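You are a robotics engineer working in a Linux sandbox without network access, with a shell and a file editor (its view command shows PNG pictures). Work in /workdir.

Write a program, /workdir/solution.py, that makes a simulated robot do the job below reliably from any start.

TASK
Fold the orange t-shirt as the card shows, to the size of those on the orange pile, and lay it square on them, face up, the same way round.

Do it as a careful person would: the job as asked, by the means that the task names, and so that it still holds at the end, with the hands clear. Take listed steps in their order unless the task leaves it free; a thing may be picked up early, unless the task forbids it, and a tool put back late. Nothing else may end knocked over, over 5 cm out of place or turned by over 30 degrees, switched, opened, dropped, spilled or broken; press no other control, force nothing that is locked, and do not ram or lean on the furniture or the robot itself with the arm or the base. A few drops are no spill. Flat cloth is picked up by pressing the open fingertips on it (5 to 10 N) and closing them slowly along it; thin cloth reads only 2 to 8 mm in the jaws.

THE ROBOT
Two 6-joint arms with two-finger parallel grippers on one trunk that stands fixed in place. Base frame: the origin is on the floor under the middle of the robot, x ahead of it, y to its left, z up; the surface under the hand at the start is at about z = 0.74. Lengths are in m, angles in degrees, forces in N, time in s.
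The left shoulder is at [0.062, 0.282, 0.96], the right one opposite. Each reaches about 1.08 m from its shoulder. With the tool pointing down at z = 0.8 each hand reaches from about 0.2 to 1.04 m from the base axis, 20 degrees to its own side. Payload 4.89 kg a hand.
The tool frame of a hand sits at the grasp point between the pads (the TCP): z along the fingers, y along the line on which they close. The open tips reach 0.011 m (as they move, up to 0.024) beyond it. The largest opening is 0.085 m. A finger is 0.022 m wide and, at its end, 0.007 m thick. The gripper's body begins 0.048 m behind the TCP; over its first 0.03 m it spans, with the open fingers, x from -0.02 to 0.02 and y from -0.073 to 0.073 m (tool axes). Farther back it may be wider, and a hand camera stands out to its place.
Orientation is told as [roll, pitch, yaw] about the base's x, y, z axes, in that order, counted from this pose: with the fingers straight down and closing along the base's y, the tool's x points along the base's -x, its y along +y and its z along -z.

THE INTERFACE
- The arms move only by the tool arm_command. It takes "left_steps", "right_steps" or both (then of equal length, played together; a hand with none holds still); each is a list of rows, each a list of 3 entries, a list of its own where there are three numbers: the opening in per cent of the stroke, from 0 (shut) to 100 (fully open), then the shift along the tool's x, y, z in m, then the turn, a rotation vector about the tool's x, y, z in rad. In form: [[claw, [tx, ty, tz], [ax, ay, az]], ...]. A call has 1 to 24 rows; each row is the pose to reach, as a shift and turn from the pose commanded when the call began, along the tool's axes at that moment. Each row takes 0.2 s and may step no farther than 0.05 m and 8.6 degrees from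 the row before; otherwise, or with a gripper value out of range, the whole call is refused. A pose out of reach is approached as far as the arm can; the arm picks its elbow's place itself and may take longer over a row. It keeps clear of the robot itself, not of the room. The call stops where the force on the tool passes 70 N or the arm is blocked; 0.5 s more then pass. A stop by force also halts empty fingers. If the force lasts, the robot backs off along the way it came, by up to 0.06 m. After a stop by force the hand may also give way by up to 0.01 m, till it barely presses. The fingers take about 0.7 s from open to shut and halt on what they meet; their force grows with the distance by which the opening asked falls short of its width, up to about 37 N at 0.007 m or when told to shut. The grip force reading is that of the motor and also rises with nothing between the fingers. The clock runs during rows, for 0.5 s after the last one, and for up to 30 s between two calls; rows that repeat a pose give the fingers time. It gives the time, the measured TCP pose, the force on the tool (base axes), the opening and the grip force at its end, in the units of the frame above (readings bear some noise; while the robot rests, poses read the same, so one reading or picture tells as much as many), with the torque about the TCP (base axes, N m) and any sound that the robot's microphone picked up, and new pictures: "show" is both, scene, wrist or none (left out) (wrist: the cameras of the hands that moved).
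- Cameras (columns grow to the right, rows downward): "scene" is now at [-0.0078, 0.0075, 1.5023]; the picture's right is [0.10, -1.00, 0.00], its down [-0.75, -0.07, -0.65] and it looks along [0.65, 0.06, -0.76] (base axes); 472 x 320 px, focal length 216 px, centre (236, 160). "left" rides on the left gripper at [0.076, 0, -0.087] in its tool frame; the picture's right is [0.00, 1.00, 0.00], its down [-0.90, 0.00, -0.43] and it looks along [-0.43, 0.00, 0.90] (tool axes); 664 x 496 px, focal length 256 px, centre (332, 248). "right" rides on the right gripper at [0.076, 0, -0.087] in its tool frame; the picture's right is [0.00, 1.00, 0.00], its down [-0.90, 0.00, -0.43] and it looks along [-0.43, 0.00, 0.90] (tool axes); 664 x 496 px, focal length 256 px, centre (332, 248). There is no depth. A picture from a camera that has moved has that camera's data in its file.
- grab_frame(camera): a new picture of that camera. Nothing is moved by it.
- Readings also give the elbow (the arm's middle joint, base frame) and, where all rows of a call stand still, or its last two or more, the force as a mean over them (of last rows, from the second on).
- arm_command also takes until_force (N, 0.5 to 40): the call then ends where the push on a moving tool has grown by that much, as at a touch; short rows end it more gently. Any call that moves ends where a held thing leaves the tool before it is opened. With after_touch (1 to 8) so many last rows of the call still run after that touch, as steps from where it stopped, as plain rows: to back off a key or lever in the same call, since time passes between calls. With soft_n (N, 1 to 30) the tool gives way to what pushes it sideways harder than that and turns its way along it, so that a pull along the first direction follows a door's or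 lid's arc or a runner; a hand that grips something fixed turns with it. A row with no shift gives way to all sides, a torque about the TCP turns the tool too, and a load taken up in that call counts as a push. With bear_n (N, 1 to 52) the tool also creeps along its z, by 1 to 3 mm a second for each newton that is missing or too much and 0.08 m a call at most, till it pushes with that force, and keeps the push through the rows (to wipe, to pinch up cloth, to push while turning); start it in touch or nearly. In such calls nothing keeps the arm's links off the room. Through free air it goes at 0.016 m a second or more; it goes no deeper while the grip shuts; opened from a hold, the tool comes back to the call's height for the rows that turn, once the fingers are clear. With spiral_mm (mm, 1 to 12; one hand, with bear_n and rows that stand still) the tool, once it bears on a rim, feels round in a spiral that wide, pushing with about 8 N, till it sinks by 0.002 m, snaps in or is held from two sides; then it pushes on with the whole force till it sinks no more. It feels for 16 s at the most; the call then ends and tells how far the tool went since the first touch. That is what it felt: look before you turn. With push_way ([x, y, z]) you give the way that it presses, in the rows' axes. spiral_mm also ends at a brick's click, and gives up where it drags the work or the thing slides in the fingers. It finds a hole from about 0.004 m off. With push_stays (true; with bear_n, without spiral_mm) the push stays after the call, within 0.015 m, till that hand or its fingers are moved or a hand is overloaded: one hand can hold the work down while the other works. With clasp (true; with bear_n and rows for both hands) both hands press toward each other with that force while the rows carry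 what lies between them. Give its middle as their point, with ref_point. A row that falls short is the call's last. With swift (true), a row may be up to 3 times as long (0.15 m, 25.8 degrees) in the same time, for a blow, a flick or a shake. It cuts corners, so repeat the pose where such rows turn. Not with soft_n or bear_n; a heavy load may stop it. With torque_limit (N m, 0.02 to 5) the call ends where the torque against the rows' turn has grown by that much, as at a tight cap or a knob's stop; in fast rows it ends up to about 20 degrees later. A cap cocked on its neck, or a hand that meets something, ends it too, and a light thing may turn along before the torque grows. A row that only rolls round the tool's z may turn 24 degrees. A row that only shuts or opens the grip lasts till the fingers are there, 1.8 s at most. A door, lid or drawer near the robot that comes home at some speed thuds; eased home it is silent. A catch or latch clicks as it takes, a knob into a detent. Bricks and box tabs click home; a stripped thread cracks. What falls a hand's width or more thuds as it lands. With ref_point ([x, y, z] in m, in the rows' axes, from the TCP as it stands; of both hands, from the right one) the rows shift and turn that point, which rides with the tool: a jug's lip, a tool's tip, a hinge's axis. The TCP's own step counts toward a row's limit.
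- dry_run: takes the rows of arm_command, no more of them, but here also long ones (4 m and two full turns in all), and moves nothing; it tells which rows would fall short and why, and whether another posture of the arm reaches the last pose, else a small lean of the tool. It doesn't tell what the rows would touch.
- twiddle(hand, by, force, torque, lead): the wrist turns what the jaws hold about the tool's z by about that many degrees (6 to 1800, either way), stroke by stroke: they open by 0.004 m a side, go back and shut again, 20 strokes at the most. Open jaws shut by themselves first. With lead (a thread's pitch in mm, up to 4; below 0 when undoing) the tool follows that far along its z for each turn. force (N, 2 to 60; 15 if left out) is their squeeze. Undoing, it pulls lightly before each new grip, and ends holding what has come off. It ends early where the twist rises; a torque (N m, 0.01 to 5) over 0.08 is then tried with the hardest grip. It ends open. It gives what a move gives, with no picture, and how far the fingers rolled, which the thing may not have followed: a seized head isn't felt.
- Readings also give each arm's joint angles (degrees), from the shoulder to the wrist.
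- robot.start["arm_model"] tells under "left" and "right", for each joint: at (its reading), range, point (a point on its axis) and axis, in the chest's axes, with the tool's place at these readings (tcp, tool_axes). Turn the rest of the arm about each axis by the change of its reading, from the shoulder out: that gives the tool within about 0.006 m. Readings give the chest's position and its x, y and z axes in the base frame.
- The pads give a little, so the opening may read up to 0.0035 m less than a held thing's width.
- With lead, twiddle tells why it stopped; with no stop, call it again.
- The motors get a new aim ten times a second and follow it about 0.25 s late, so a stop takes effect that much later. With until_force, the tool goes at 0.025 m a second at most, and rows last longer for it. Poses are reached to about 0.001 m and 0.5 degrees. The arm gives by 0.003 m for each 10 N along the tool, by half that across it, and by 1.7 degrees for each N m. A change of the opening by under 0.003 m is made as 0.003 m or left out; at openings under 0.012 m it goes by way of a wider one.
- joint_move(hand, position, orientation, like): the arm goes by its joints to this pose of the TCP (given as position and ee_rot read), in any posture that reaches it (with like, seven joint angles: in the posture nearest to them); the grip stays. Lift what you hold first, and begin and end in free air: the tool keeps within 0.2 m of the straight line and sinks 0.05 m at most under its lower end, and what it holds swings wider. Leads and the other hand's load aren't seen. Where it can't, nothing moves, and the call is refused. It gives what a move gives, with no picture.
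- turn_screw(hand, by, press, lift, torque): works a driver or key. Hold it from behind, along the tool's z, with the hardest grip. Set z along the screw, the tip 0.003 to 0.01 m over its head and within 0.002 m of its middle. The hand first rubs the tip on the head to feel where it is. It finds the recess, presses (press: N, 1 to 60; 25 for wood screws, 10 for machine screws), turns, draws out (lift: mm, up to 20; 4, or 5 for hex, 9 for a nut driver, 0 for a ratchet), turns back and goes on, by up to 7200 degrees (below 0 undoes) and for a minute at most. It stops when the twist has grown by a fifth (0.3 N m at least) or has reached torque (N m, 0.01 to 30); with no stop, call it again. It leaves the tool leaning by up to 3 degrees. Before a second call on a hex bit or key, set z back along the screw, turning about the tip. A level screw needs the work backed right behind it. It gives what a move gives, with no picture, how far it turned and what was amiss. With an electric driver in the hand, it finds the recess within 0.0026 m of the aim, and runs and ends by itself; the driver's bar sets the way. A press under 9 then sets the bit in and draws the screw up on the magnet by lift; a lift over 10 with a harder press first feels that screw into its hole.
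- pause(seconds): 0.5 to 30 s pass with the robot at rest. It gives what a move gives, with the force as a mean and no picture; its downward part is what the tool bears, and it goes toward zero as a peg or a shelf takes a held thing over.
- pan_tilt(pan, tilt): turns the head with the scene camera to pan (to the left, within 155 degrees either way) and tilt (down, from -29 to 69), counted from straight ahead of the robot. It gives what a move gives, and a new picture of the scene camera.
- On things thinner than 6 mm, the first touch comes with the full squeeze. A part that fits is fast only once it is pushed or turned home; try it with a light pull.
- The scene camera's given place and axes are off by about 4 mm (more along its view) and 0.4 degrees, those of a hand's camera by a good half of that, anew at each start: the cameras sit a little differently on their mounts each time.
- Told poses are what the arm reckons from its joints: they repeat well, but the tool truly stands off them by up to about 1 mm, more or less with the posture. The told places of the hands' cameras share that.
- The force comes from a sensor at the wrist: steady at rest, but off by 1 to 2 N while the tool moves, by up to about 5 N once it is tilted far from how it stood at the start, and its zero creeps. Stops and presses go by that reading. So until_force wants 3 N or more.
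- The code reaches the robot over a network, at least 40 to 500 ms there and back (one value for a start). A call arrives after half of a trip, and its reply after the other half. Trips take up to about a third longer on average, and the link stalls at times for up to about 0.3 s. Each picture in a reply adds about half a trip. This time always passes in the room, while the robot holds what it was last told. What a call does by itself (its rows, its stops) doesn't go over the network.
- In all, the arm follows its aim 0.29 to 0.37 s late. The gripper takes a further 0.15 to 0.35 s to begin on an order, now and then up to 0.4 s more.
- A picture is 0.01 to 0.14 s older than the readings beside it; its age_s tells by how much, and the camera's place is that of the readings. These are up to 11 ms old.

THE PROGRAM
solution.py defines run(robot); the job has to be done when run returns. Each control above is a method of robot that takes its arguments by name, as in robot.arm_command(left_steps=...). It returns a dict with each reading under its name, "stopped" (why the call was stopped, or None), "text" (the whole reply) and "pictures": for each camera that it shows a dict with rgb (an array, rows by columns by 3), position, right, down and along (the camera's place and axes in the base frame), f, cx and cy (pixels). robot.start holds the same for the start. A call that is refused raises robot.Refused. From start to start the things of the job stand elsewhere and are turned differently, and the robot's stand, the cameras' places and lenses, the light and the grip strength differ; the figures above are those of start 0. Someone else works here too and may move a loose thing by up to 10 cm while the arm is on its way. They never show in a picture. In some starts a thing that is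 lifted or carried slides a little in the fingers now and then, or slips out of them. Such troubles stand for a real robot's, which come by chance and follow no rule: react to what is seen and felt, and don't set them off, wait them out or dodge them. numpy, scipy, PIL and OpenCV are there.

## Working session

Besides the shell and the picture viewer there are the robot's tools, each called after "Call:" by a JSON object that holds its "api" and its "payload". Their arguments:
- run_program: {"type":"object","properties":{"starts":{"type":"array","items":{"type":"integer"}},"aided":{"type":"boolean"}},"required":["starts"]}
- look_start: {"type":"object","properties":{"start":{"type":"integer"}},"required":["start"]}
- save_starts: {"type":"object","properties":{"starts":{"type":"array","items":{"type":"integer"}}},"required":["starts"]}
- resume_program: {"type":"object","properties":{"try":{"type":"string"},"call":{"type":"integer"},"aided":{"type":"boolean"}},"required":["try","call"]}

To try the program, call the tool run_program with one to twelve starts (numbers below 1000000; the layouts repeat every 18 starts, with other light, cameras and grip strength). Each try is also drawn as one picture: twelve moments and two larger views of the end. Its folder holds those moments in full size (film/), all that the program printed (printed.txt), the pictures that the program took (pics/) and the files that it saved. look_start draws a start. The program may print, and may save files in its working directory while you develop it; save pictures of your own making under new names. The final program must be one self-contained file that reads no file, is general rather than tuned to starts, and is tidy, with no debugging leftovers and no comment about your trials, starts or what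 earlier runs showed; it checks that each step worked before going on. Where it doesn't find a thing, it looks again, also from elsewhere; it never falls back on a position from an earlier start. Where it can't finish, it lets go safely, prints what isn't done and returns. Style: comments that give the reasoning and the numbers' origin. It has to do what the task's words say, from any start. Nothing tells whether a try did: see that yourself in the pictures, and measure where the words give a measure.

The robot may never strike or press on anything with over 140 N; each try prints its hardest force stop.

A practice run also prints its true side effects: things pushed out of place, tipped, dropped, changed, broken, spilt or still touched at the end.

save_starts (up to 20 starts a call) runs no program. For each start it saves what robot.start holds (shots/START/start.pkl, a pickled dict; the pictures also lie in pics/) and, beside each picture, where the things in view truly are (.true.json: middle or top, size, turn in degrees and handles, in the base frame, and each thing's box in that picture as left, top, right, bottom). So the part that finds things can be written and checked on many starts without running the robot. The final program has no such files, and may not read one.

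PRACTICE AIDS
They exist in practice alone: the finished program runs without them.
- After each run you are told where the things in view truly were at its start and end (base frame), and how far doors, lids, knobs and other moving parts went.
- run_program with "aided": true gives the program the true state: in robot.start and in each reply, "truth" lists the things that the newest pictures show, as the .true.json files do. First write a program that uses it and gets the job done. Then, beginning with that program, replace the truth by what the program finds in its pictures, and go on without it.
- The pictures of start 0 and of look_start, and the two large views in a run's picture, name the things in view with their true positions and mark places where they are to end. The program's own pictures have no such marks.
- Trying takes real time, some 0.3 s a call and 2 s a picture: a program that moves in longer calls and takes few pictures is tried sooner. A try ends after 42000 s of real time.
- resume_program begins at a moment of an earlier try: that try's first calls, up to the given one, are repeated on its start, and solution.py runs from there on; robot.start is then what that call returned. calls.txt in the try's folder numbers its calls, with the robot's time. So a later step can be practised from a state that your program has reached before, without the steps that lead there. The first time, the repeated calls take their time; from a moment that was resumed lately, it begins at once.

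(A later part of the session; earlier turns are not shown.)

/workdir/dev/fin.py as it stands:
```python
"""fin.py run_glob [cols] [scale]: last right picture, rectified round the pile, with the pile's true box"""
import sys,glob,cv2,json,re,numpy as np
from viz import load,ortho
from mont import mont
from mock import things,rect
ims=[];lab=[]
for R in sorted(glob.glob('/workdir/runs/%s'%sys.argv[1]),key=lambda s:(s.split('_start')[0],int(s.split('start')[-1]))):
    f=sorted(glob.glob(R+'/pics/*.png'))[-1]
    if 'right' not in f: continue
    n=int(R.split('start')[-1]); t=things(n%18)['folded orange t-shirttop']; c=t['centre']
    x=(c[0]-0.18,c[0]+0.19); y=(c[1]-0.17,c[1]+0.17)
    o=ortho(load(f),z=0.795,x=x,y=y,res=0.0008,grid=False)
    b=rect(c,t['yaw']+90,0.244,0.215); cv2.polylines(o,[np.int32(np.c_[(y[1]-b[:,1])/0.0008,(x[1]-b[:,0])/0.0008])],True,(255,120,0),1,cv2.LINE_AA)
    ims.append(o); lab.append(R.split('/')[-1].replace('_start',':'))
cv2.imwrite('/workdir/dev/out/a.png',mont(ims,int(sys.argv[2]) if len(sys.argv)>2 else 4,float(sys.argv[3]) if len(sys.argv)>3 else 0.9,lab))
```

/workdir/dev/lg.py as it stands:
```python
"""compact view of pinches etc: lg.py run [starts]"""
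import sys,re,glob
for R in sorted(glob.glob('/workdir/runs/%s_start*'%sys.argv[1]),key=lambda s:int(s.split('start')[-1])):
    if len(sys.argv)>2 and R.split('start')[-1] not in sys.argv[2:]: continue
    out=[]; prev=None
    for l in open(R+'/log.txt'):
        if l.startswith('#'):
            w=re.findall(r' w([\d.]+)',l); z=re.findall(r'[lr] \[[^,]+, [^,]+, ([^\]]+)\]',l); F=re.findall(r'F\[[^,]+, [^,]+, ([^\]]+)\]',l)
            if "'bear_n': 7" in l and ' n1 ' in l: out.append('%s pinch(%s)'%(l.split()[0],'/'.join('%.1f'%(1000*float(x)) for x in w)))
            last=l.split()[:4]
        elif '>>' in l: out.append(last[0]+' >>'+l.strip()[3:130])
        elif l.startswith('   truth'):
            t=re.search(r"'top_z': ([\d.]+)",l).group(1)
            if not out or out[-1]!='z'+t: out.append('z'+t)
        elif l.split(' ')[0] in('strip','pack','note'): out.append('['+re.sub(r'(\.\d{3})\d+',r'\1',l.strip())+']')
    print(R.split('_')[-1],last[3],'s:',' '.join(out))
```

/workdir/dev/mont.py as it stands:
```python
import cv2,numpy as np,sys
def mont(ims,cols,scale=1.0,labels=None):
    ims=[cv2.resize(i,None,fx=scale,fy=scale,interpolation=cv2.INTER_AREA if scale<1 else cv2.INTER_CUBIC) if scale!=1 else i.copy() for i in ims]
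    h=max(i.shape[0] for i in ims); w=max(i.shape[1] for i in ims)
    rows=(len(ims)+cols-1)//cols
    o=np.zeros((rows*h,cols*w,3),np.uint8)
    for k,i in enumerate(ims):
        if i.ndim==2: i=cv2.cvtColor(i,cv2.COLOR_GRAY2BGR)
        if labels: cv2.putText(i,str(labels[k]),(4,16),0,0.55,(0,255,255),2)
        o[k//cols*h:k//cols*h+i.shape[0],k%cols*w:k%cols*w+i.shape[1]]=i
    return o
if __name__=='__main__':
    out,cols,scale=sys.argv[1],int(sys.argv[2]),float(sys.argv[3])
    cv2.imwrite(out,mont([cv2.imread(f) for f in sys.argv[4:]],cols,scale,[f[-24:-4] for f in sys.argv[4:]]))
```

Call:
{"api": "run_program", "payload": {"starts": [54,55,56,57,58,59,60,61,62,63,64,65], "aided": true}}

```text
start 54: the program ran to its end; ended at 204 s after 104 calls; force stops 0; side effects: none; picture: runs/025_start54/film.png
truly, at the start (base frame, m): orange t-shirt middle [0.636, 0.08, 0.751], its own corners (two of the hem, then the upper outer ends) [[0.534, 0.212, 0.742], [0.478, -0.074, 0.742], [0.702, -0.138, 0.741], [0.622, 0.257, 0.741]], the middle of its top edge [0.808, 0.122, 0.742], 54% lying open; folded orange t-shirt middle [0.584, -0.321, 0.771], turned -86.0 degrees; folded orange t-shirt middle [0.597, -0.325, 0.75], turned -88.0 degrees; folding card middle [0.87, -0.339, 0.842], turned -100.0 degrees; teal lantern rib middle [0.732, 0.598, 0.81], turned -180.0 degrees; lantern stem middle [0.53, 0.616, 0.808], turned -90.0 degrees
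truly, at the end (base frame, m): orange t-shirt middle [0.57, -0.32, 0.794], its own corners (two of the hem, then the upper outer ends) [[0.684, -0.25, 0.786], [0.666, -0.379, 0.795], [0.607, -0.273, 0.799], [0.612, -0.348, 0.789]], the middle of its top edge [0.688, -0.318, 0.783], 28% lying open; folded orange t-shirt middle [0.584, -0.321, 0.771], turned -86.0 degrees; folded orange t-shirt middle [0.597, -0.325, 0.75], turned -88.0 degrees; folding card middle [0.87, -0.339, 0.842], turned -100.0 degrees

start 55: the program ran to its end; ended at 236 s after 115 calls; force stops 0; side effects: none; picture: runs/025_start55/film.png
truly, at the start (base frame, m): orange t-shirt middle [0.668, -0.044, 0.751], its own corners (two of the hem, then the upper outer ends) [[0.551, 0.075, 0.742], [0.529, -0.215, 0.742], [0.758, -0.253, 0.741], [0.632, 0.13, 0.741]], the middle of its top edge [0.834, 0.018, 0.742], 54% lying open; folded orange t-shirt middle [0.623, -0.496, 0.771], turned -97.0 degrees; folded orange t-shirt middle [0.632, -0.51, 0.75], turned -99.0 degrees; folding card middle [0.879, -0.483, 0.842], turned -89.0 degrees; lantern stem middle [0.53, 0.466, 0.808], turned -90.0 degrees; teal lantern rib middle [0.732, 0.448, 0.81], turned -180.0 degrees; teal lantern rib middle [0.732, 0.486, 0.81], turned -180.0 degrees; stem holder middle [0.53, 0.524, 0.748], turned -90.0 degrees
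truly, at the end (base frame, m): orange t-shirt middle [0.607, -0.496, 0.795], its own corners (two of the hem, then the upper outer ends) [[0.718, -0.429, 0.784], [0.728, -0.587, 0.794], [0.642, -0.463, 0.795], [0.62, -0.532, 0.787]], the middle of its top edge [0.722, -0.507, 0.785], 27% lying open; folded orange t-shirt middle [0.623, -0.496, 0.771], turned -97.0 degrees; folded orange t-shirt middle [0.632, -0.51, 0.75], turned -99.0 degrees; folding card middle [0.879, -0.483, 0.842], turned -89.0 degrees

start 56: the program ran to its end; ended at 258 s after 109 calls; force stops 0; side effects: none; picture: runs/025_start56/film.png
truly, at the start (base frame, m): orange t-shirt middle [0.621, -0.095, 0.751], its own corners (two of the hem, then the upper outer ends) [[0.519, 0.038, 0.742], [0.462, -0.248, 0.742], [0.685, -0.314, 0.741], [0.607, 0.082, 0.741]], the middle of its top edge [0.793, -0.054, 0.742], 54% lying open; folded orange t-shirt middle [0.6, -0.489, 0.771], turned -88.0 degrees; folded orange t-shirt middle [0.61, -0.495, 0.75], turned -91.0 degrees; teal lantern rib middle [0.732, 0.448, 0.81], turned -180.0 degrees; lantern stem middle [0.53, 0.466, 0.808], turned -90.0 degrees; folding card middle [0.851, -0.498, 0.842], turned -87.0 degrees; teal lantern rib middle [0.732, 0.486, 0.81], turned -180.0 degrees; teal lantern rib middle [0.732, 0.524, 0.81], turned -180.0 degrees; stem holder middle [0.53, 0.524, 0.748], turned -90.0 degrees
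truly, at the end (base frame, m): orange t-shirt middle [0.582, -0.486, 0.796], its own corners (two of the hem, then the upper outer ends) [[0.689, -0.433, 0.79], [0.676, -0.592, 0.786], [0.598, -0.455, 0.803], [0.603, -0.517, 0.797]], the middle of its top edge [0.706, -0.482, 0.783], 29% lying open; folded orange t-shirt middle [0.6, -0.489, 0.771], turned -88.0 degrees; folded orange t-shirt middle [0.61, -0.495, 0.75], turned -91.0 degrees; folding card middle [0.851, -0.498, 0.842], turned -87.0 degrees

start 57: the program ran to its end; ended at 240 s after 114 calls; force stops 0; side effects: none; picture: runs/025_start57/film.png
truly, at the start (base frame, m): orange t-shirt middle [0.698, 0.018, 0.751], its own corners (two of the hem, then the upper outer ends) [[0.65, 0.178, 0.742], [0.495, -0.069, 0.742], [0.68, -0.209, 0.741], [0.748, 0.188, 0.741]], the middle of its top edge [0.874, -0.005, 0.742], 54% lying open; folded orange t-shirt middle [0.584, -0.383, 0.771], turned -92.0 degrees; folded orange t-shirt middle [0.593, -0.393, 0.75], turned -94.0 degrees; teal lantern rib middle [0.732, 0.498, 0.81], turned -180.0 degrees; folding card middle [0.852, -0.467, 0.842], turned -88.0 degrees; teal lantern rib middle [0.732, 0.536, 0.81], turned -180.0 degrees; lantern stem middle [0.53, 0.516, 0.808], turned -90.0 degrees; teal lantern rib middle [0.732, 0.574, 0.81], turned -180.0 degrees; teal lantern rib middle [0.732, 0.612, 0.81], turned -180.0 degrees; rib rack middle [0.735, 0.574, 0.75], turned -90.0 degrees; teal lantern rib middle [0.732, 0.65, 0.81], turned -180.0 degrees; stem holder middle [0.53, 0.574, 0.748], turned -90.0 degrees
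truly, at the end (base frame, m): orange t-shirt middle [0.553, -0.386, 0.793], its own corners (two of the hem, then the upper outer ends) [[0.683, -0.327, 0.79], [0.648, -0.461, 0.79], [0.575, -0.356, 0.797], [0.579, -0.409, 0.787]], the middle of its top edge [0.678, -0.382, 0.787], 29% lying open; folded orange t-shirt middle [0.584, -0.383, 0.771], turned -92.0 degrees; folded orange t-shirt middle [0.593, -0.393, 0.75], turned -94.0 degrees; folding card middle [0.852, -0.467, 0.842], turned -88.0 degrees

start 58: the program ran to its end; ended at 229 s after 107 calls; force stops 0; side effects: none; picture: runs/025_start58/film.png
truly, at the start (base frame, m): orange t-shirt middle [0.691, -0.023, 0.751], its own corners (two of the hem, then the upper outer ends) [[0.613, 0.125, 0.742], [0.509, -0.147, 0.742], [0.718, -0.249, 0.741], [0.707, 0.154, 0.741]], the middle of its top edge [0.868, -0.011, 0.742], 54% lying open; teal lantern rib middle [0.732, 0.498, 0.81], turned -180.0 degrees; folded orange t-shirt middle [0.623, -0.459, 0.771], turned -78.0 degrees; lantern stem middle [0.53, 0.516, 0.808], turned -90.0 degrees; teal lantern rib middle [0.732, 0.536, 0.81], turned -180.0 degrees; folded orange t-shirt middle [0.637, -0.458, 0.75], turned -81.0 degrees; teal lantern rib middle [0.732, 0.574, 0.81], turned -180.0 degrees; teal lantern rib middle [0.732, 0.612, 0.81], turned -180.0 degrees; rib rack middle [0.735, 0.574, 0.75], turned -90.0 degrees; stem holder middle [0.53, 0.574, 0.748], turned -90.0 degrees; folding card middle [0.895, -0.405, 0.842], turned -91.0 degrees; teal lantern rib middle [0.732, 0.65, 0.81], turned -180.0 degrees
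truly, at the end (base frame, m): orange t-shirt middle [0.595, -0.465, 0.794], its own corners (two of the hem, then the upper outer ends) [[0.696, -0.38, 0.795], [0.732, -0.504, 0.793], [0.632, -0.427, 0.798], [0.615, -0.5, 0.786]], the middle of its top edge [0.713, -0.438, 0.796], 28% lying open; folded orange t-shirt middle [0.623, -0.459, 0.771], turned -78.0 degrees; folded orange t-shirt middle [0.637, -0.458, 0.75], turned -81.0 degrees; folding card middle [0.895, -0.405, 0.842], turned -91.0 degrees

start 59: the program ran to its end; ended at 268 s after 110 calls; force stops 0; side effects: none; picture: runs/025_start59/film.png
truly, at the start (base frame, m): orange t-shirt middle [0.666, 0.007, 0.751], its own corners (two of the hem, then the upper outer ends) [[0.588, 0.155, 0.742], [0.483, -0.116, 0.742], [0.691, -0.219, 0.741], [0.682, 0.184, 0.741]], the middle of its top edge [0.842, 0.018, 0.742], 54% lying open; folded orange t-shirt middle [0.589, -0.372, 0.771], turned -91.0 degrees; folded orange t-shirt middle [0.598, -0.381, 0.75], turned -94.0 degrees; teal lantern rib middle [0.732, 0.498, 0.81], turned -180.0 degrees; lantern stem middle [0.53, 0.516, 0.808], turned -90.0 degrees; teal lantern rib middle [0.732, 0.536, 0.81], turned -180.0 degrees; folding card middle [0.856, -0.459, 0.842], turned -86.0 degrees; teal lantern rib middle [0.732, 0.574, 0.81], turned -180.0 degrees; stem holder middle [0.53, 0.574, 0.748], turned -90.0 degrees; teal lantern rib middle [0.732, 0.612, 0.81], turned -180.0 degrees; rib rack middle [0.735, 0.574, 0.75], turned -90.0 degrees
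truly, at the end (base frame, m): orange t-shirt middle [0.572, -0.368, 0.793], its own corners (two of the hem, then the upper outer ends) [[0.697, -0.309, 0.79], [0.708, -0.437, 0.79], [0.61, -0.33, 0.794], [0.58, -0.413, 0.791]], the middle of its top edge [0.685, -0.357, 0.797], 27% lying open; folded orange t-shirt middle [0.589, -0.372, 0.771], turned -91.0 degrees; folded orange t-shirt middle [0.598, -0.381, 0.75], turned -94.0 degrees; folding card middle [0.856, -0.459, 0.842], turned -86.0 degrees

start 60: the program ran to its end; ended at 232 s after 111 calls; force stops 0; side effects: none; picture: runs/025_start60/film.png
truly, at the start (base frame, m): orange t-shirt middle [0.657, 0.009, 0.751], its own corners (two of the hem, then the upper outer ends) [[0.533, 0.12, 0.742], [0.53, -0.171, 0.742], [0.761, -0.194, 0.741], [0.611, 0.18, 0.741]], the middle of its top edge [0.819, 0.081, 0.742], 54% lying open; folded orange t-shirt middle [0.587, -0.451, 0.771], turned -93.0 degrees; folded orange t-shirt middle [0.596, -0.462, 0.75], turned -96.0 degrees; folding card middle [0.848, -0.395, 0.842], turned -89.0 degrees; lantern stem middle [0.53, 0.516, 0.808], turned -90.0 degrees; teal lantern rib middle [0.732, 0.498, 0.81], turned -180.0 degrees
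truly, at the end (base frame, m): orange t-shirt middle [0.552, -0.452, 0.793], its own corners (two of the hem, then the upper outer ends) [[0.678, -0.374, 0.791], [0.658, -0.534, 0.796], [0.6, -0.419, 0.802], [0.568, -0.493, 0.787]], the middle of its top edge [0.671, -0.452, 0.787], 29% lying open; folded orange t-shirt middle [0.587, -0.451, 0.771], turned -93.0 degrees; folded orange t-shirt middle [0.596, -0.462, 0.75], turned -96.0 degrees; folding card middle [0.848, -0.395, 0.842], turned -89.0 degrees

start 61: the program ran to its end; ended at 212 s after 109 calls; force stops 0; side effects: none; picture: runs/025_start61/film.png
truly, at the start (base frame, m): orange t-shirt middle [0.634, -0.062, 0.751], its own corners (two of the hem, then the upper outer ends) [[0.531, 0.069, 0.742], [0.478, -0.218, 0.742], [0.702, -0.28, 0.741], [0.618, 0.115, 0.741]], the middle of its top edge [0.806, -0.018, 0.742], 54% lying open; folded orange t-shirt middle [0.628, -0.55, 0.771], turned -90.0 degrees; folded orange t-shirt middle [0.637, -0.558, 0.75], turned -93.0 degrees; teal lantern rib middle [0.732, 0.398, 0.81], turned -180.0 degrees; folding card middle [0.875, -0.481, 0.842], turned -89.0 degrees; teal lantern rib middle [0.732, 0.436, 0.81], turned -180.0 degrees; lantern stem middle [0.53, 0.416, 0.808], turned -90.0 degrees; teal lantern rib middle [0.732, 0.474, 0.81], turned -180.0 degrees; teal lantern rib middle [0.732, 0.512, 0.81], turned -180.0 degrees
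truly, at the end (base frame, m): orange t-shirt middle [0.605, -0.545, 0.796], its own corners (two of the hem, then the upper outer ends) [[0.697, -0.476, 0.783], [0.679, -0.604, 0.783], [0.671, -0.536, 0.799], [0.621, -0.578, 0.786]], the middle of its top edge [0.706, -0.529, 0.786], 27% lying open; folded orange t-shirt middle [0.628, -0.55, 0.771], turned -90.0 degrees; folded orange t-shirt middle [0.637, -0.558, 0.75], turned -93.0 degrees; folding card middle [0.875, -0.481, 0.842], turned -89.0 degrees

start 62: the program ran to its end; ended at 276 s after 112 calls; force stops 0; side effects: none; picture: runs/025_start62/film.png
truly, at the start (base frame, m): orange t-shirt middle [0.682, 0.01, 0.751], its own corners (two of the hem, then the upper outer ends) [[0.602, 0.157, 0.742], [0.502, -0.117, 0.742], [0.712, -0.215, 0.741], [0.696, 0.187, 0.741]], the middle of its top edge [0.859, 0.025, 0.742], 54% lying open; folded orange t-shirt middle [0.589, -0.38, 0.771], turned -92.0 degrees; folding card middle [0.847, -0.446, 0.842], turned -90.0 degrees; folded orange t-shirt middle [0.598, -0.389, 0.75], turned -94.0 degrees; lantern stem middle [0.53, 0.516, 0.808], turned -90.0 degrees; teal lantern rib middle [0.732, 0.498, 0.81], turned -180.0 degrees
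truly, at the end (base frame, m): orange t-shirt middle [0.567, -0.375, 0.794], its own corners (two of the hem, then the upper outer ends) [[0.688, -0.317, 0.787], [0.69, -0.436, 0.793], [0.606, -0.341, 0.794], [0.592, -0.405, 0.786]], the middle of its top edge [0.683, -0.368, 0.794], 27% lying open; folded orange t-shirt middle [0.589, -0.38, 0.771], turned -92.0 degrees; folded orange t-shirt middle [0.598, -0.389, 0.75], turned -94.0 degrees; folding card middle [0.847, -0.446, 0.842], turned -90.0 degrees

start 63: the program ran to its end; ended at 34 s after 13 calls; force stops 0; side effects: none; picture: runs/025_start63/film.png
truly, at the start (base frame, m): orange t-shirt middle [0.682, 0.113, 0.751], its own corners (two of the hem, then the upper outer ends) [[0.553, 0.219, 0.742], [0.563, -0.072, 0.742], [0.795, -0.085, 0.741], [0.628, 0.282, 0.741]], the middle of its top edge [0.84, 0.193, 0.742], 54% lying open; folded orange t-shirt middle [0.596, -0.308, 0.771], turned -91.0 degrees; folding card middle [0.863, -0.253, 0.842], turned -86.0 degrees; folded orange t-shirt middle [0.605, -0.318, 0.75], turned -94.0 degrees; lantern stem middle [0.53, 0.616, 0.808], turned -90.0 degrees; teal lantern rib middle [0.732, 0.598, 0.81], turned -180.0 degrees; teal lantern rib middle [0.732, 0.636, 0.81], turned -180.0 degrees
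truly, at the end (base frame, m): orange t-shirt middle [0.63, 0.193, 0.745], its own corners (two of the hem, then the upper outer ends) [[0.787, 0.439, 0.742], [0.909, 0.101, 0.742], [0.616, -0.064, 0.758], [0.441, 0.382, 0.753]], the middle of its top edge [0.619, 0.191, 0.746], 76% lying open; folded orange t-shirt middle [0.596, -0.308, 0.771], turned -91.0 degrees; folded orange t-shirt middle [0.605, -0.318, 0.75], turned -94.0 degrees; lantern stem middle [0.53, 0.616, 0.808], turned -90.0 degrees; folding card middle [0.863, -0.253, 0.842], turned -86.0 degrees; stem holder middle [0.53, 0.674, 0.748], turned -90.0 degrees; teal lantern rib middle [0.732, 0.598, 0.81], turned -180.0 degrees; teal lantern rib middle [0.732, 0.636, 0.81], turned -180.0 degrees; teal lantern rib middle [0.732, 0.674, 0.81], turned -180.0 degrees
ERR Trouble('a hand was stopped on its way or could not reach')

start 64: the program ran to its end; ended at 244 s after 105 calls; force stops 0; side effects: none; picture: runs/025_start64/film.png
truly, at the start (base frame, m): orange t-shirt middle [0.637, -0.089, 0.751], its own corners (two of the hem, then the upper outer ends) [[0.542, 0.049, 0.742], [0.47, -0.234, 0.742], [0.69, -0.31, 0.741], [0.632, 0.089, 0.741]], the middle of its top edge [0.811, -0.056, 0.742], 54% lying open; folded orange t-shirt middle [0.579, -0.465, 0.771], turned -90.0 degrees; folded orange t-shirt middle [0.589, -0.473, 0.75], turned -93.0 degrees; folding card middle [0.875, -0.462, 0.842], turned -89.0 degrees; lantern stem middle [0.53, 0.466, 0.808], turned -90.0 degrees
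truly, at the end (base frame, m): orange t-shirt middle [0.556, -0.461, 0.794], its own corners (two of the hem, then the upper outer ends) [[0.67, -0.391, 0.791], [0.67, -0.547, 0.791], [0.605, -0.426, 0.801], [0.563, -0.496, 0.786]], the middle of its top edge [0.674, -0.45, 0.79], 29% lying open; folded orange t-shirt middle [0.579, -0.465, 0.771], turned -90.0 degrees; folded orange t-shirt middle [0.589, -0.473, 0.75], turned -93.0 degrees; folding card middle [0.875, -0.462, 0.842], turned -89.0 degrees

start 65: the program ran to its end; ended at 234 s after 115 calls; force stops 0; side effects: none; picture: runs/025_start65/film.png
truly, at the start (base frame, m): orange t-shirt middle [0.686, 0.032, 0.751], its own corners (two of the hem, then the upper outer ends) [[0.609, 0.18, 0.742], [0.503, -0.091, 0.742], [0.711, -0.194, 0.741], [0.703, 0.209, 0.741]], the middle of its top edge [0.862, 0.043, 0.742], 54% lying open; folded orange t-shirt middle [0.628, -0.371, 0.771], turned -87.0 degrees; folded orange t-shirt middle [0.639, -0.377, 0.75], turned -89.0 degrees; lantern stem middle [0.53, 0.516, 0.808], turned -90.0 degrees; folding card middle [0.887, -0.436, 0.842], turned -89.0 degrees
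truly, at the end (base frame, m): orange t-shirt middle [0.592, -0.371, 0.791], its own corners (two of the hem, then the upper outer ends) [[0.717, -0.267, 0.787], [0.729, -0.47, 0.774], [0.602, -0.339, 0.791], [0.594, -0.417, 0.786]], the middle of its top edge [0.703, -0.361, 0.789], 31% lying open; folded orange t-shirt middle [0.628, -0.371, 0.771], turned -87.0 degrees; folded orange t-shirt middle [0.639, -0.377, 0.75], turned -89.0 degrees; folding card middle [0.887, -0.436, 0.842], turned -89.0 degrees
```

```bash
cd /workdir/dev; python lg.py 025 | cut -c1-900; grep -v truth ../runs/025_start63/log.txt | tail -22 | cut -c1-300; python fin.py '025_*' 4 0.95
```

```text
start54 5406 s: z0.792 [note card -0.166 0.435 0.995 0.497] z0.792 #8 pinch(3.6/4.4) z0.768 #19 pinch(2.9/2.9) z0.757 #30 pinch(2.0/1.6) z0.764 #40 pinch(1.2/2.0) z0.773 [strip [0.456 0.028] 20.066 [0.201 0.210] 0.002] z0.773 [strip [0.429 0.015] 0.290 [0.201 0.212] 0.001] #57 pinch(2.0/2.0) z0.775 [pack [0.429 0.013] 0.290 0.248 0.210 0.012] z0.775 [note lay 0.251 0.010] z1.084 z0.817 z0.816
start55 6517 s: z0.792 [note card -0.308 0.433 0.995 0.349] z0.792 #8 pinch(4.4/4.4) z0.771 #19 pinch(2.8/3.2) z0.754 #30 pinch(2.1/1.6) z0.777 #40 pinch(2.3/2.1) z0.78 [strip [0.456  0.007] 22.462 [0.201  0.209] 0.001] z0.78 [strip [0.426  0.000] 0.436 [0.201 0.212] 0.000] #59 pinch(1.6/0.0) [note retry ['right']] #64 pinch(3.9) z0.789 [pack [0.426  0.000] 0.436 0.247 0.203 0.062] z0.789 [note lay 0.235 0.010] z1.088 z1.025 z0.822 z0.82
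start56 6980 s: z0.792 [note card -0.320 0.433 0.991 0.345] z0.792 #8 pinch(3.2/4.7) z0.771 #19 pinch(3.2/2.9) z0.753 #30 pinch(2.9/2.5) z0.779 #40 pinch(4.0/2.2) z0.783 [strip [0.449 0.011] 20.722 [0.203 0.199] 0.002] z0.783 [strip [0.424 0.000] 0.604 [0.203 0.203] 0.004] #57 pinch(2.5/1.1) [note retry ['right']] #62 pinch(2.2) z0.795 [pack [ 0.424 -0.004] 0.604 0.255 0.208 -0.006] z0.795 [note lay 0.252 0.007] z1.096 z0.819 z0.818
start57 6896 s: z0.792 [note card -0.289 0.427 0.993 0.403] z0.792 #9 pinch(4.9/4.9) z0.772 #20 pinch(4.1/4.1) z0.755 #31 pinch(4.1/2.3) z0.775 #42 pinch(4.1/2.3) z0.77 [strip [0.451 0.007] 23.006 [0.206 0.205] -0.002] z0.77 [strip [ 0.418 -0.002] 0.446 [0.206 0.208] -0.003] #61 pinch(0.0/6.4) [note retry ['left']] #66 pinch(2.0) #68 >>stopped in row 22 (right hand): the held thing left the tool; the commanded pose is now the measured one ['stopped in row 22 (r [note fold stopped] z0.786 [pack [ 0.418 -0.005] 0.446 0.247 0.218 -0.030] z0.786 [note lay 0.255 0.013] z1.086 z0.817 z0.815
start58 6380 s: z0.792 [note card -0.226 0.429 0.991 0.395] z0.792 #8 pinch(4.0/4.4) z0.767 #19 pinch(3.2/2.8) z0.754 #30 pinch(3.6/2.8) z0.76 #40 pinch(2.8/2.4) z0.78 [strip [0.445 0.014] 20.622 [0.201 0.218] 0.004] z0.78 [strip [0.423 0.000] 0.163 [0.202 0.219] 0.004] #60 pinch(2.4/2.4) z0.791 [pack [ 0.423 -0.003] 0.163 0.247 0.216 0.029] z0.791 [note lay 0.252 0.011] z1.087 z0.825 z0.822
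start59 7153 s: z0.792 [note card -0.279 0.433 0.991 0.397] z0.792 #8 pinch(4.4/4.8) z0.772 #19 pinch(3.2/2.9) z0.756 #30 pinch(3.6/2.3) z0.766 #40 pinch(2.3/2.3) z0.779 [strip [0.451 0.008] 22.724 [0.201 0.210] 0.002] z0.779 [strip [0.425 0.000] 0.174 [0.201 0.213] 0.003] #58 pinch(0.8/0.4) [note retry ['left', 'right']] #63 pinch(3.2/2.0) z0.78 [pack [0.425 0.000] 0.174 0.241 0.209 0.017] z0.78 [note lay 0.251 0.013] z1.082 z0.817 z0.815
start60 6154 s: z0.792 [note card -0.218 0.431 0.993 0.397] z0.792 #9 pinch(4.3/4.3) z0.77 #20 pinch(3.1/6.0) z0.763 #31 pinch(2.9/3.1) z0.768 #41 pinch(2.9/2.9) z0.768 [strip [0.454 0.003] 23.579 [0.205 0.215] 0.001] z0.767 [strip [0.423  0.001] -0.068 [0.205 0.218] 0.002] #59 pinch(1.7/0.0) [note retry ['right']] #64 pinch(1.2) z0.793 [pack [ 0.423  -0.001] -0.068 0.251 0.219 0.037] z0.793 [note lay 0.252 0.001] z1.089 z1.09 z0.816
start61 5640 s: z0.792 [note card -0.306 0.427 0.995 0.295] z0.792 #8 pinch(3.2/4.0) z0.764 #19 pinch(2.7/2.0) z0.763 #30 pinch(3.5/2.0) z0.765 #40 pinch(1.5/2.0) z0.78 [strip [ 0.458 -0.051 ] 23.011 [0.206 0.209 ] -0.003] z0.78 [strip [ 0.421 -0.001] 0.426 [0.206 0.212] -0.005] #58 pinch(1.3/2.0) z0.785 [pack [ 0.421 -0.005] 0.426 0.248 0.213 0.025] z0.785 [note lay 0.190 0.010] z1.091 z1.092 z1.03 z0.825 z0.819
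start62 7010 s: z0.792 [note card -0.265 0.431 0.995 0.393] z0.792 #8 pinch(3.2/3.2) z0.766 #20 pinch(5.3/3.2) z0.757 #31 pinch(3.6/2.9) z0.765 #41 pinch(3.6/1.9) z0.783 [strip [0.456 0.005] 21.512 [0.208 0.203] 0.001] z0.783 [strip [0.424 0.001] 0.186 [0.209 0.209] -0.000] #60 pinch(6.5/0.0) [note retry ['right']] #65 pinch(2.4) z0.779 [pack [ 0.424 -0.002] 0.186 0.244 0.209 0.013] z0.779 [note lay 0.264 0.014] z1.087 z0.82 z0.819
start63 877 s: z0.792 [note card -0.046 0.429 0.993 0.499] z0.792 #8 pinch(3.6/4.8) #13 >>None ["left hand out of reach, approached as far as the arm can: row 1 (row 1: the arm would meet the robot's body; short by 0.
start64 6547 s: z0.792 [note card -0.287 0.429 0.993 0.345] z0.792 #8 pinch(4.0/3.2) z0.768 #19 pinch(3.6/2.3) z0.756 #30 pinch(2.7/2.1) z0.766 #40 pinch(2.3/2.3) z0.783 [strip [0.450 0.003] 22.159 [0.204 0.206] 0.002] z0.783 [strip [ 0.422 -0.001] 0.284 [0.204 0.208] -0.000] #58 pinch(2.3/1.3) z0.792 [pack [ 0.422 -0.001] 0.284 0.247 0.222 -0.009] z0.792 [note lay 0.250 0.010] z1.087 z0.816 z0.815
start65 6288 s: z0.792 [note card -0.254 0.427 0.989 0.393] z0.792 #8 pinch(3.2/3.2) z0.769 #19 pinch(2.9/2.5) z0.763 #30 pinch(2.5/2.5) z0.765 #40 pinch(3.6/1.5) z0.777 [strip [0.447 0.005] 22.846 [0.205 0.214] 0.004] z0.777 [strip [ 0.419  -0.000] 0.231 [0.206 0.218] 0.005] #58 pinch(2.1/0.0) [note retry ['right']] #63 pinch(1.1) [note retry ['right']] #68 pinch(2.1) z0.797 [pack [ 0.419  -0.004] 0.231 0.245 0.222 0.048] z0.797 [note lay 0.251 0.004] z1.085 z0.818 z0.81
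#6 t11.9 real 67 n5  | l [0.6448, 0.2653, 0.771] [0.1, -16.1, 75.8] F[-0.6, 0.0, 0.1] w0.0312 g0 | r [0.7908, -0.0574, 0.7713] [0.1, -16.0, -26.8] F[-0.3, -0.2, 0.0] w0.0312 g0
#7 t13.4 real 122 n3 {'bear_n': 7} | l [0.6463, 0.2664, 0.7673] [0.1, -16.0, 75.8] F[-0.5, -1.3, 7.4] w0.0312 g1 | r [0.7928, -0.0575, 0.7672] [0.1, -16.0, -26.9] F[-1.6, 0.5, 8.0] w0.0312 g1
#8 t19.3 real 367 n1 {'bear_n': 7} | l [0.6462, 0.2667, 0.7681] [-0.1, -16.1, 75.9] F[-1.3, -0.2, 8.1] w0.0036 g30 | r [0.7929, -0.0578, 0.768] [0.1, -16.2, -26.9] F[0.0, -0.2, 6.5] w0.0048 g7
#9 t21.4 real 465 n2  | l [0.6452, 0.2676, 0.7784] [0.0, -16.1, 75.8] F[-0.8, 0.2, 0.1] w0.0036 g30 | r [0.7925, -0.0577, 0.7781] [0.0, -16.0, -26.8] F[0.3, 0.1, -0.5] w0.0043 g7
#10 t26.1 real 658 n19  | l [0.8065, 0.5041, 1.1904] [-24.0, -56.5, 49.3] F[-0.1, -2.5, 0.3] w0.0032 g30 | r [0.9664, 0.0852, 1.1913] [28.2, -57.6, -7.7] F[-0.1, 0.6, 2.1] w0.0043 g6
#11 t30.8 real 825 n19  | l [0.4256, 0.3577, 0.7777] [-8.6, -28.9, 38.1] F[0.4, 0.4, 0.4] w0.0032 g30 | r [0.585, -0.0584, 0.7784] [8.5, -28.9, 3.8] F[-0.3, 0.3, 0.9] w0.0043 g7
#12 t32.5 real 869 n1  | l [0.4256, 0.3578, 0.7777] [-8.5, -28.8, 38.1] F[0.2, 0.2, 0.1] w0.0344 g0 | r [0.5855, -0.0592, 0.7786] [8.4, -28.9, 3.8] F[-0.3, -0.2, 0.2] w0.0344 g0
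#13 t33.6 real 877 n4  | l [0.4207, 0.3552, 0.7912] [-8.3, -27.4, 38.0] F[0.2, -0.8, 0.4] w0.0344 g0 | r [0.5764, -0.0621, 0.801] [7.8, -26.5, 4.1] F[-0.2, -0.1, 0.8] w0.0344 g0
      >> None ["left hand out of reach, approached as far as the arm can: row 1 (row 1: the arm would meet the robot's body; short by 0.011 m and 1.0 degrees)"]
Traceback (most recent call last):
  File "solution.py", line 763, in run
    job.do(); stereo(job); a=job.arms
    ~~~~~~^^
  File "solution.py", line 675, in do
    frame = self.face_down(shirt)
  File "solution.py", line 533, in face_down
    arms.go({hand: [holding(hand, held[0] - 0.02, 0.07, 25), holding(hand, held[0], 0.14, 15)] for hand in HANDS})
    ~~~~~~~^^^^^^^^^^^^^^^^^^^^^^^^^^^^^^^^^^^^^^^^^^^^^^^^^^^^^^^^^^^^^^^^^^^^^^^^^^^^^^^^^^^^^^^^^^^^^^^^^^^^^^^
  File "solution.py", line 362, in go
    raise Trouble("a hand was stopped on its way or could not reach")
<run_path>.Trouble: a hand was stopped on its way or could not reach
```

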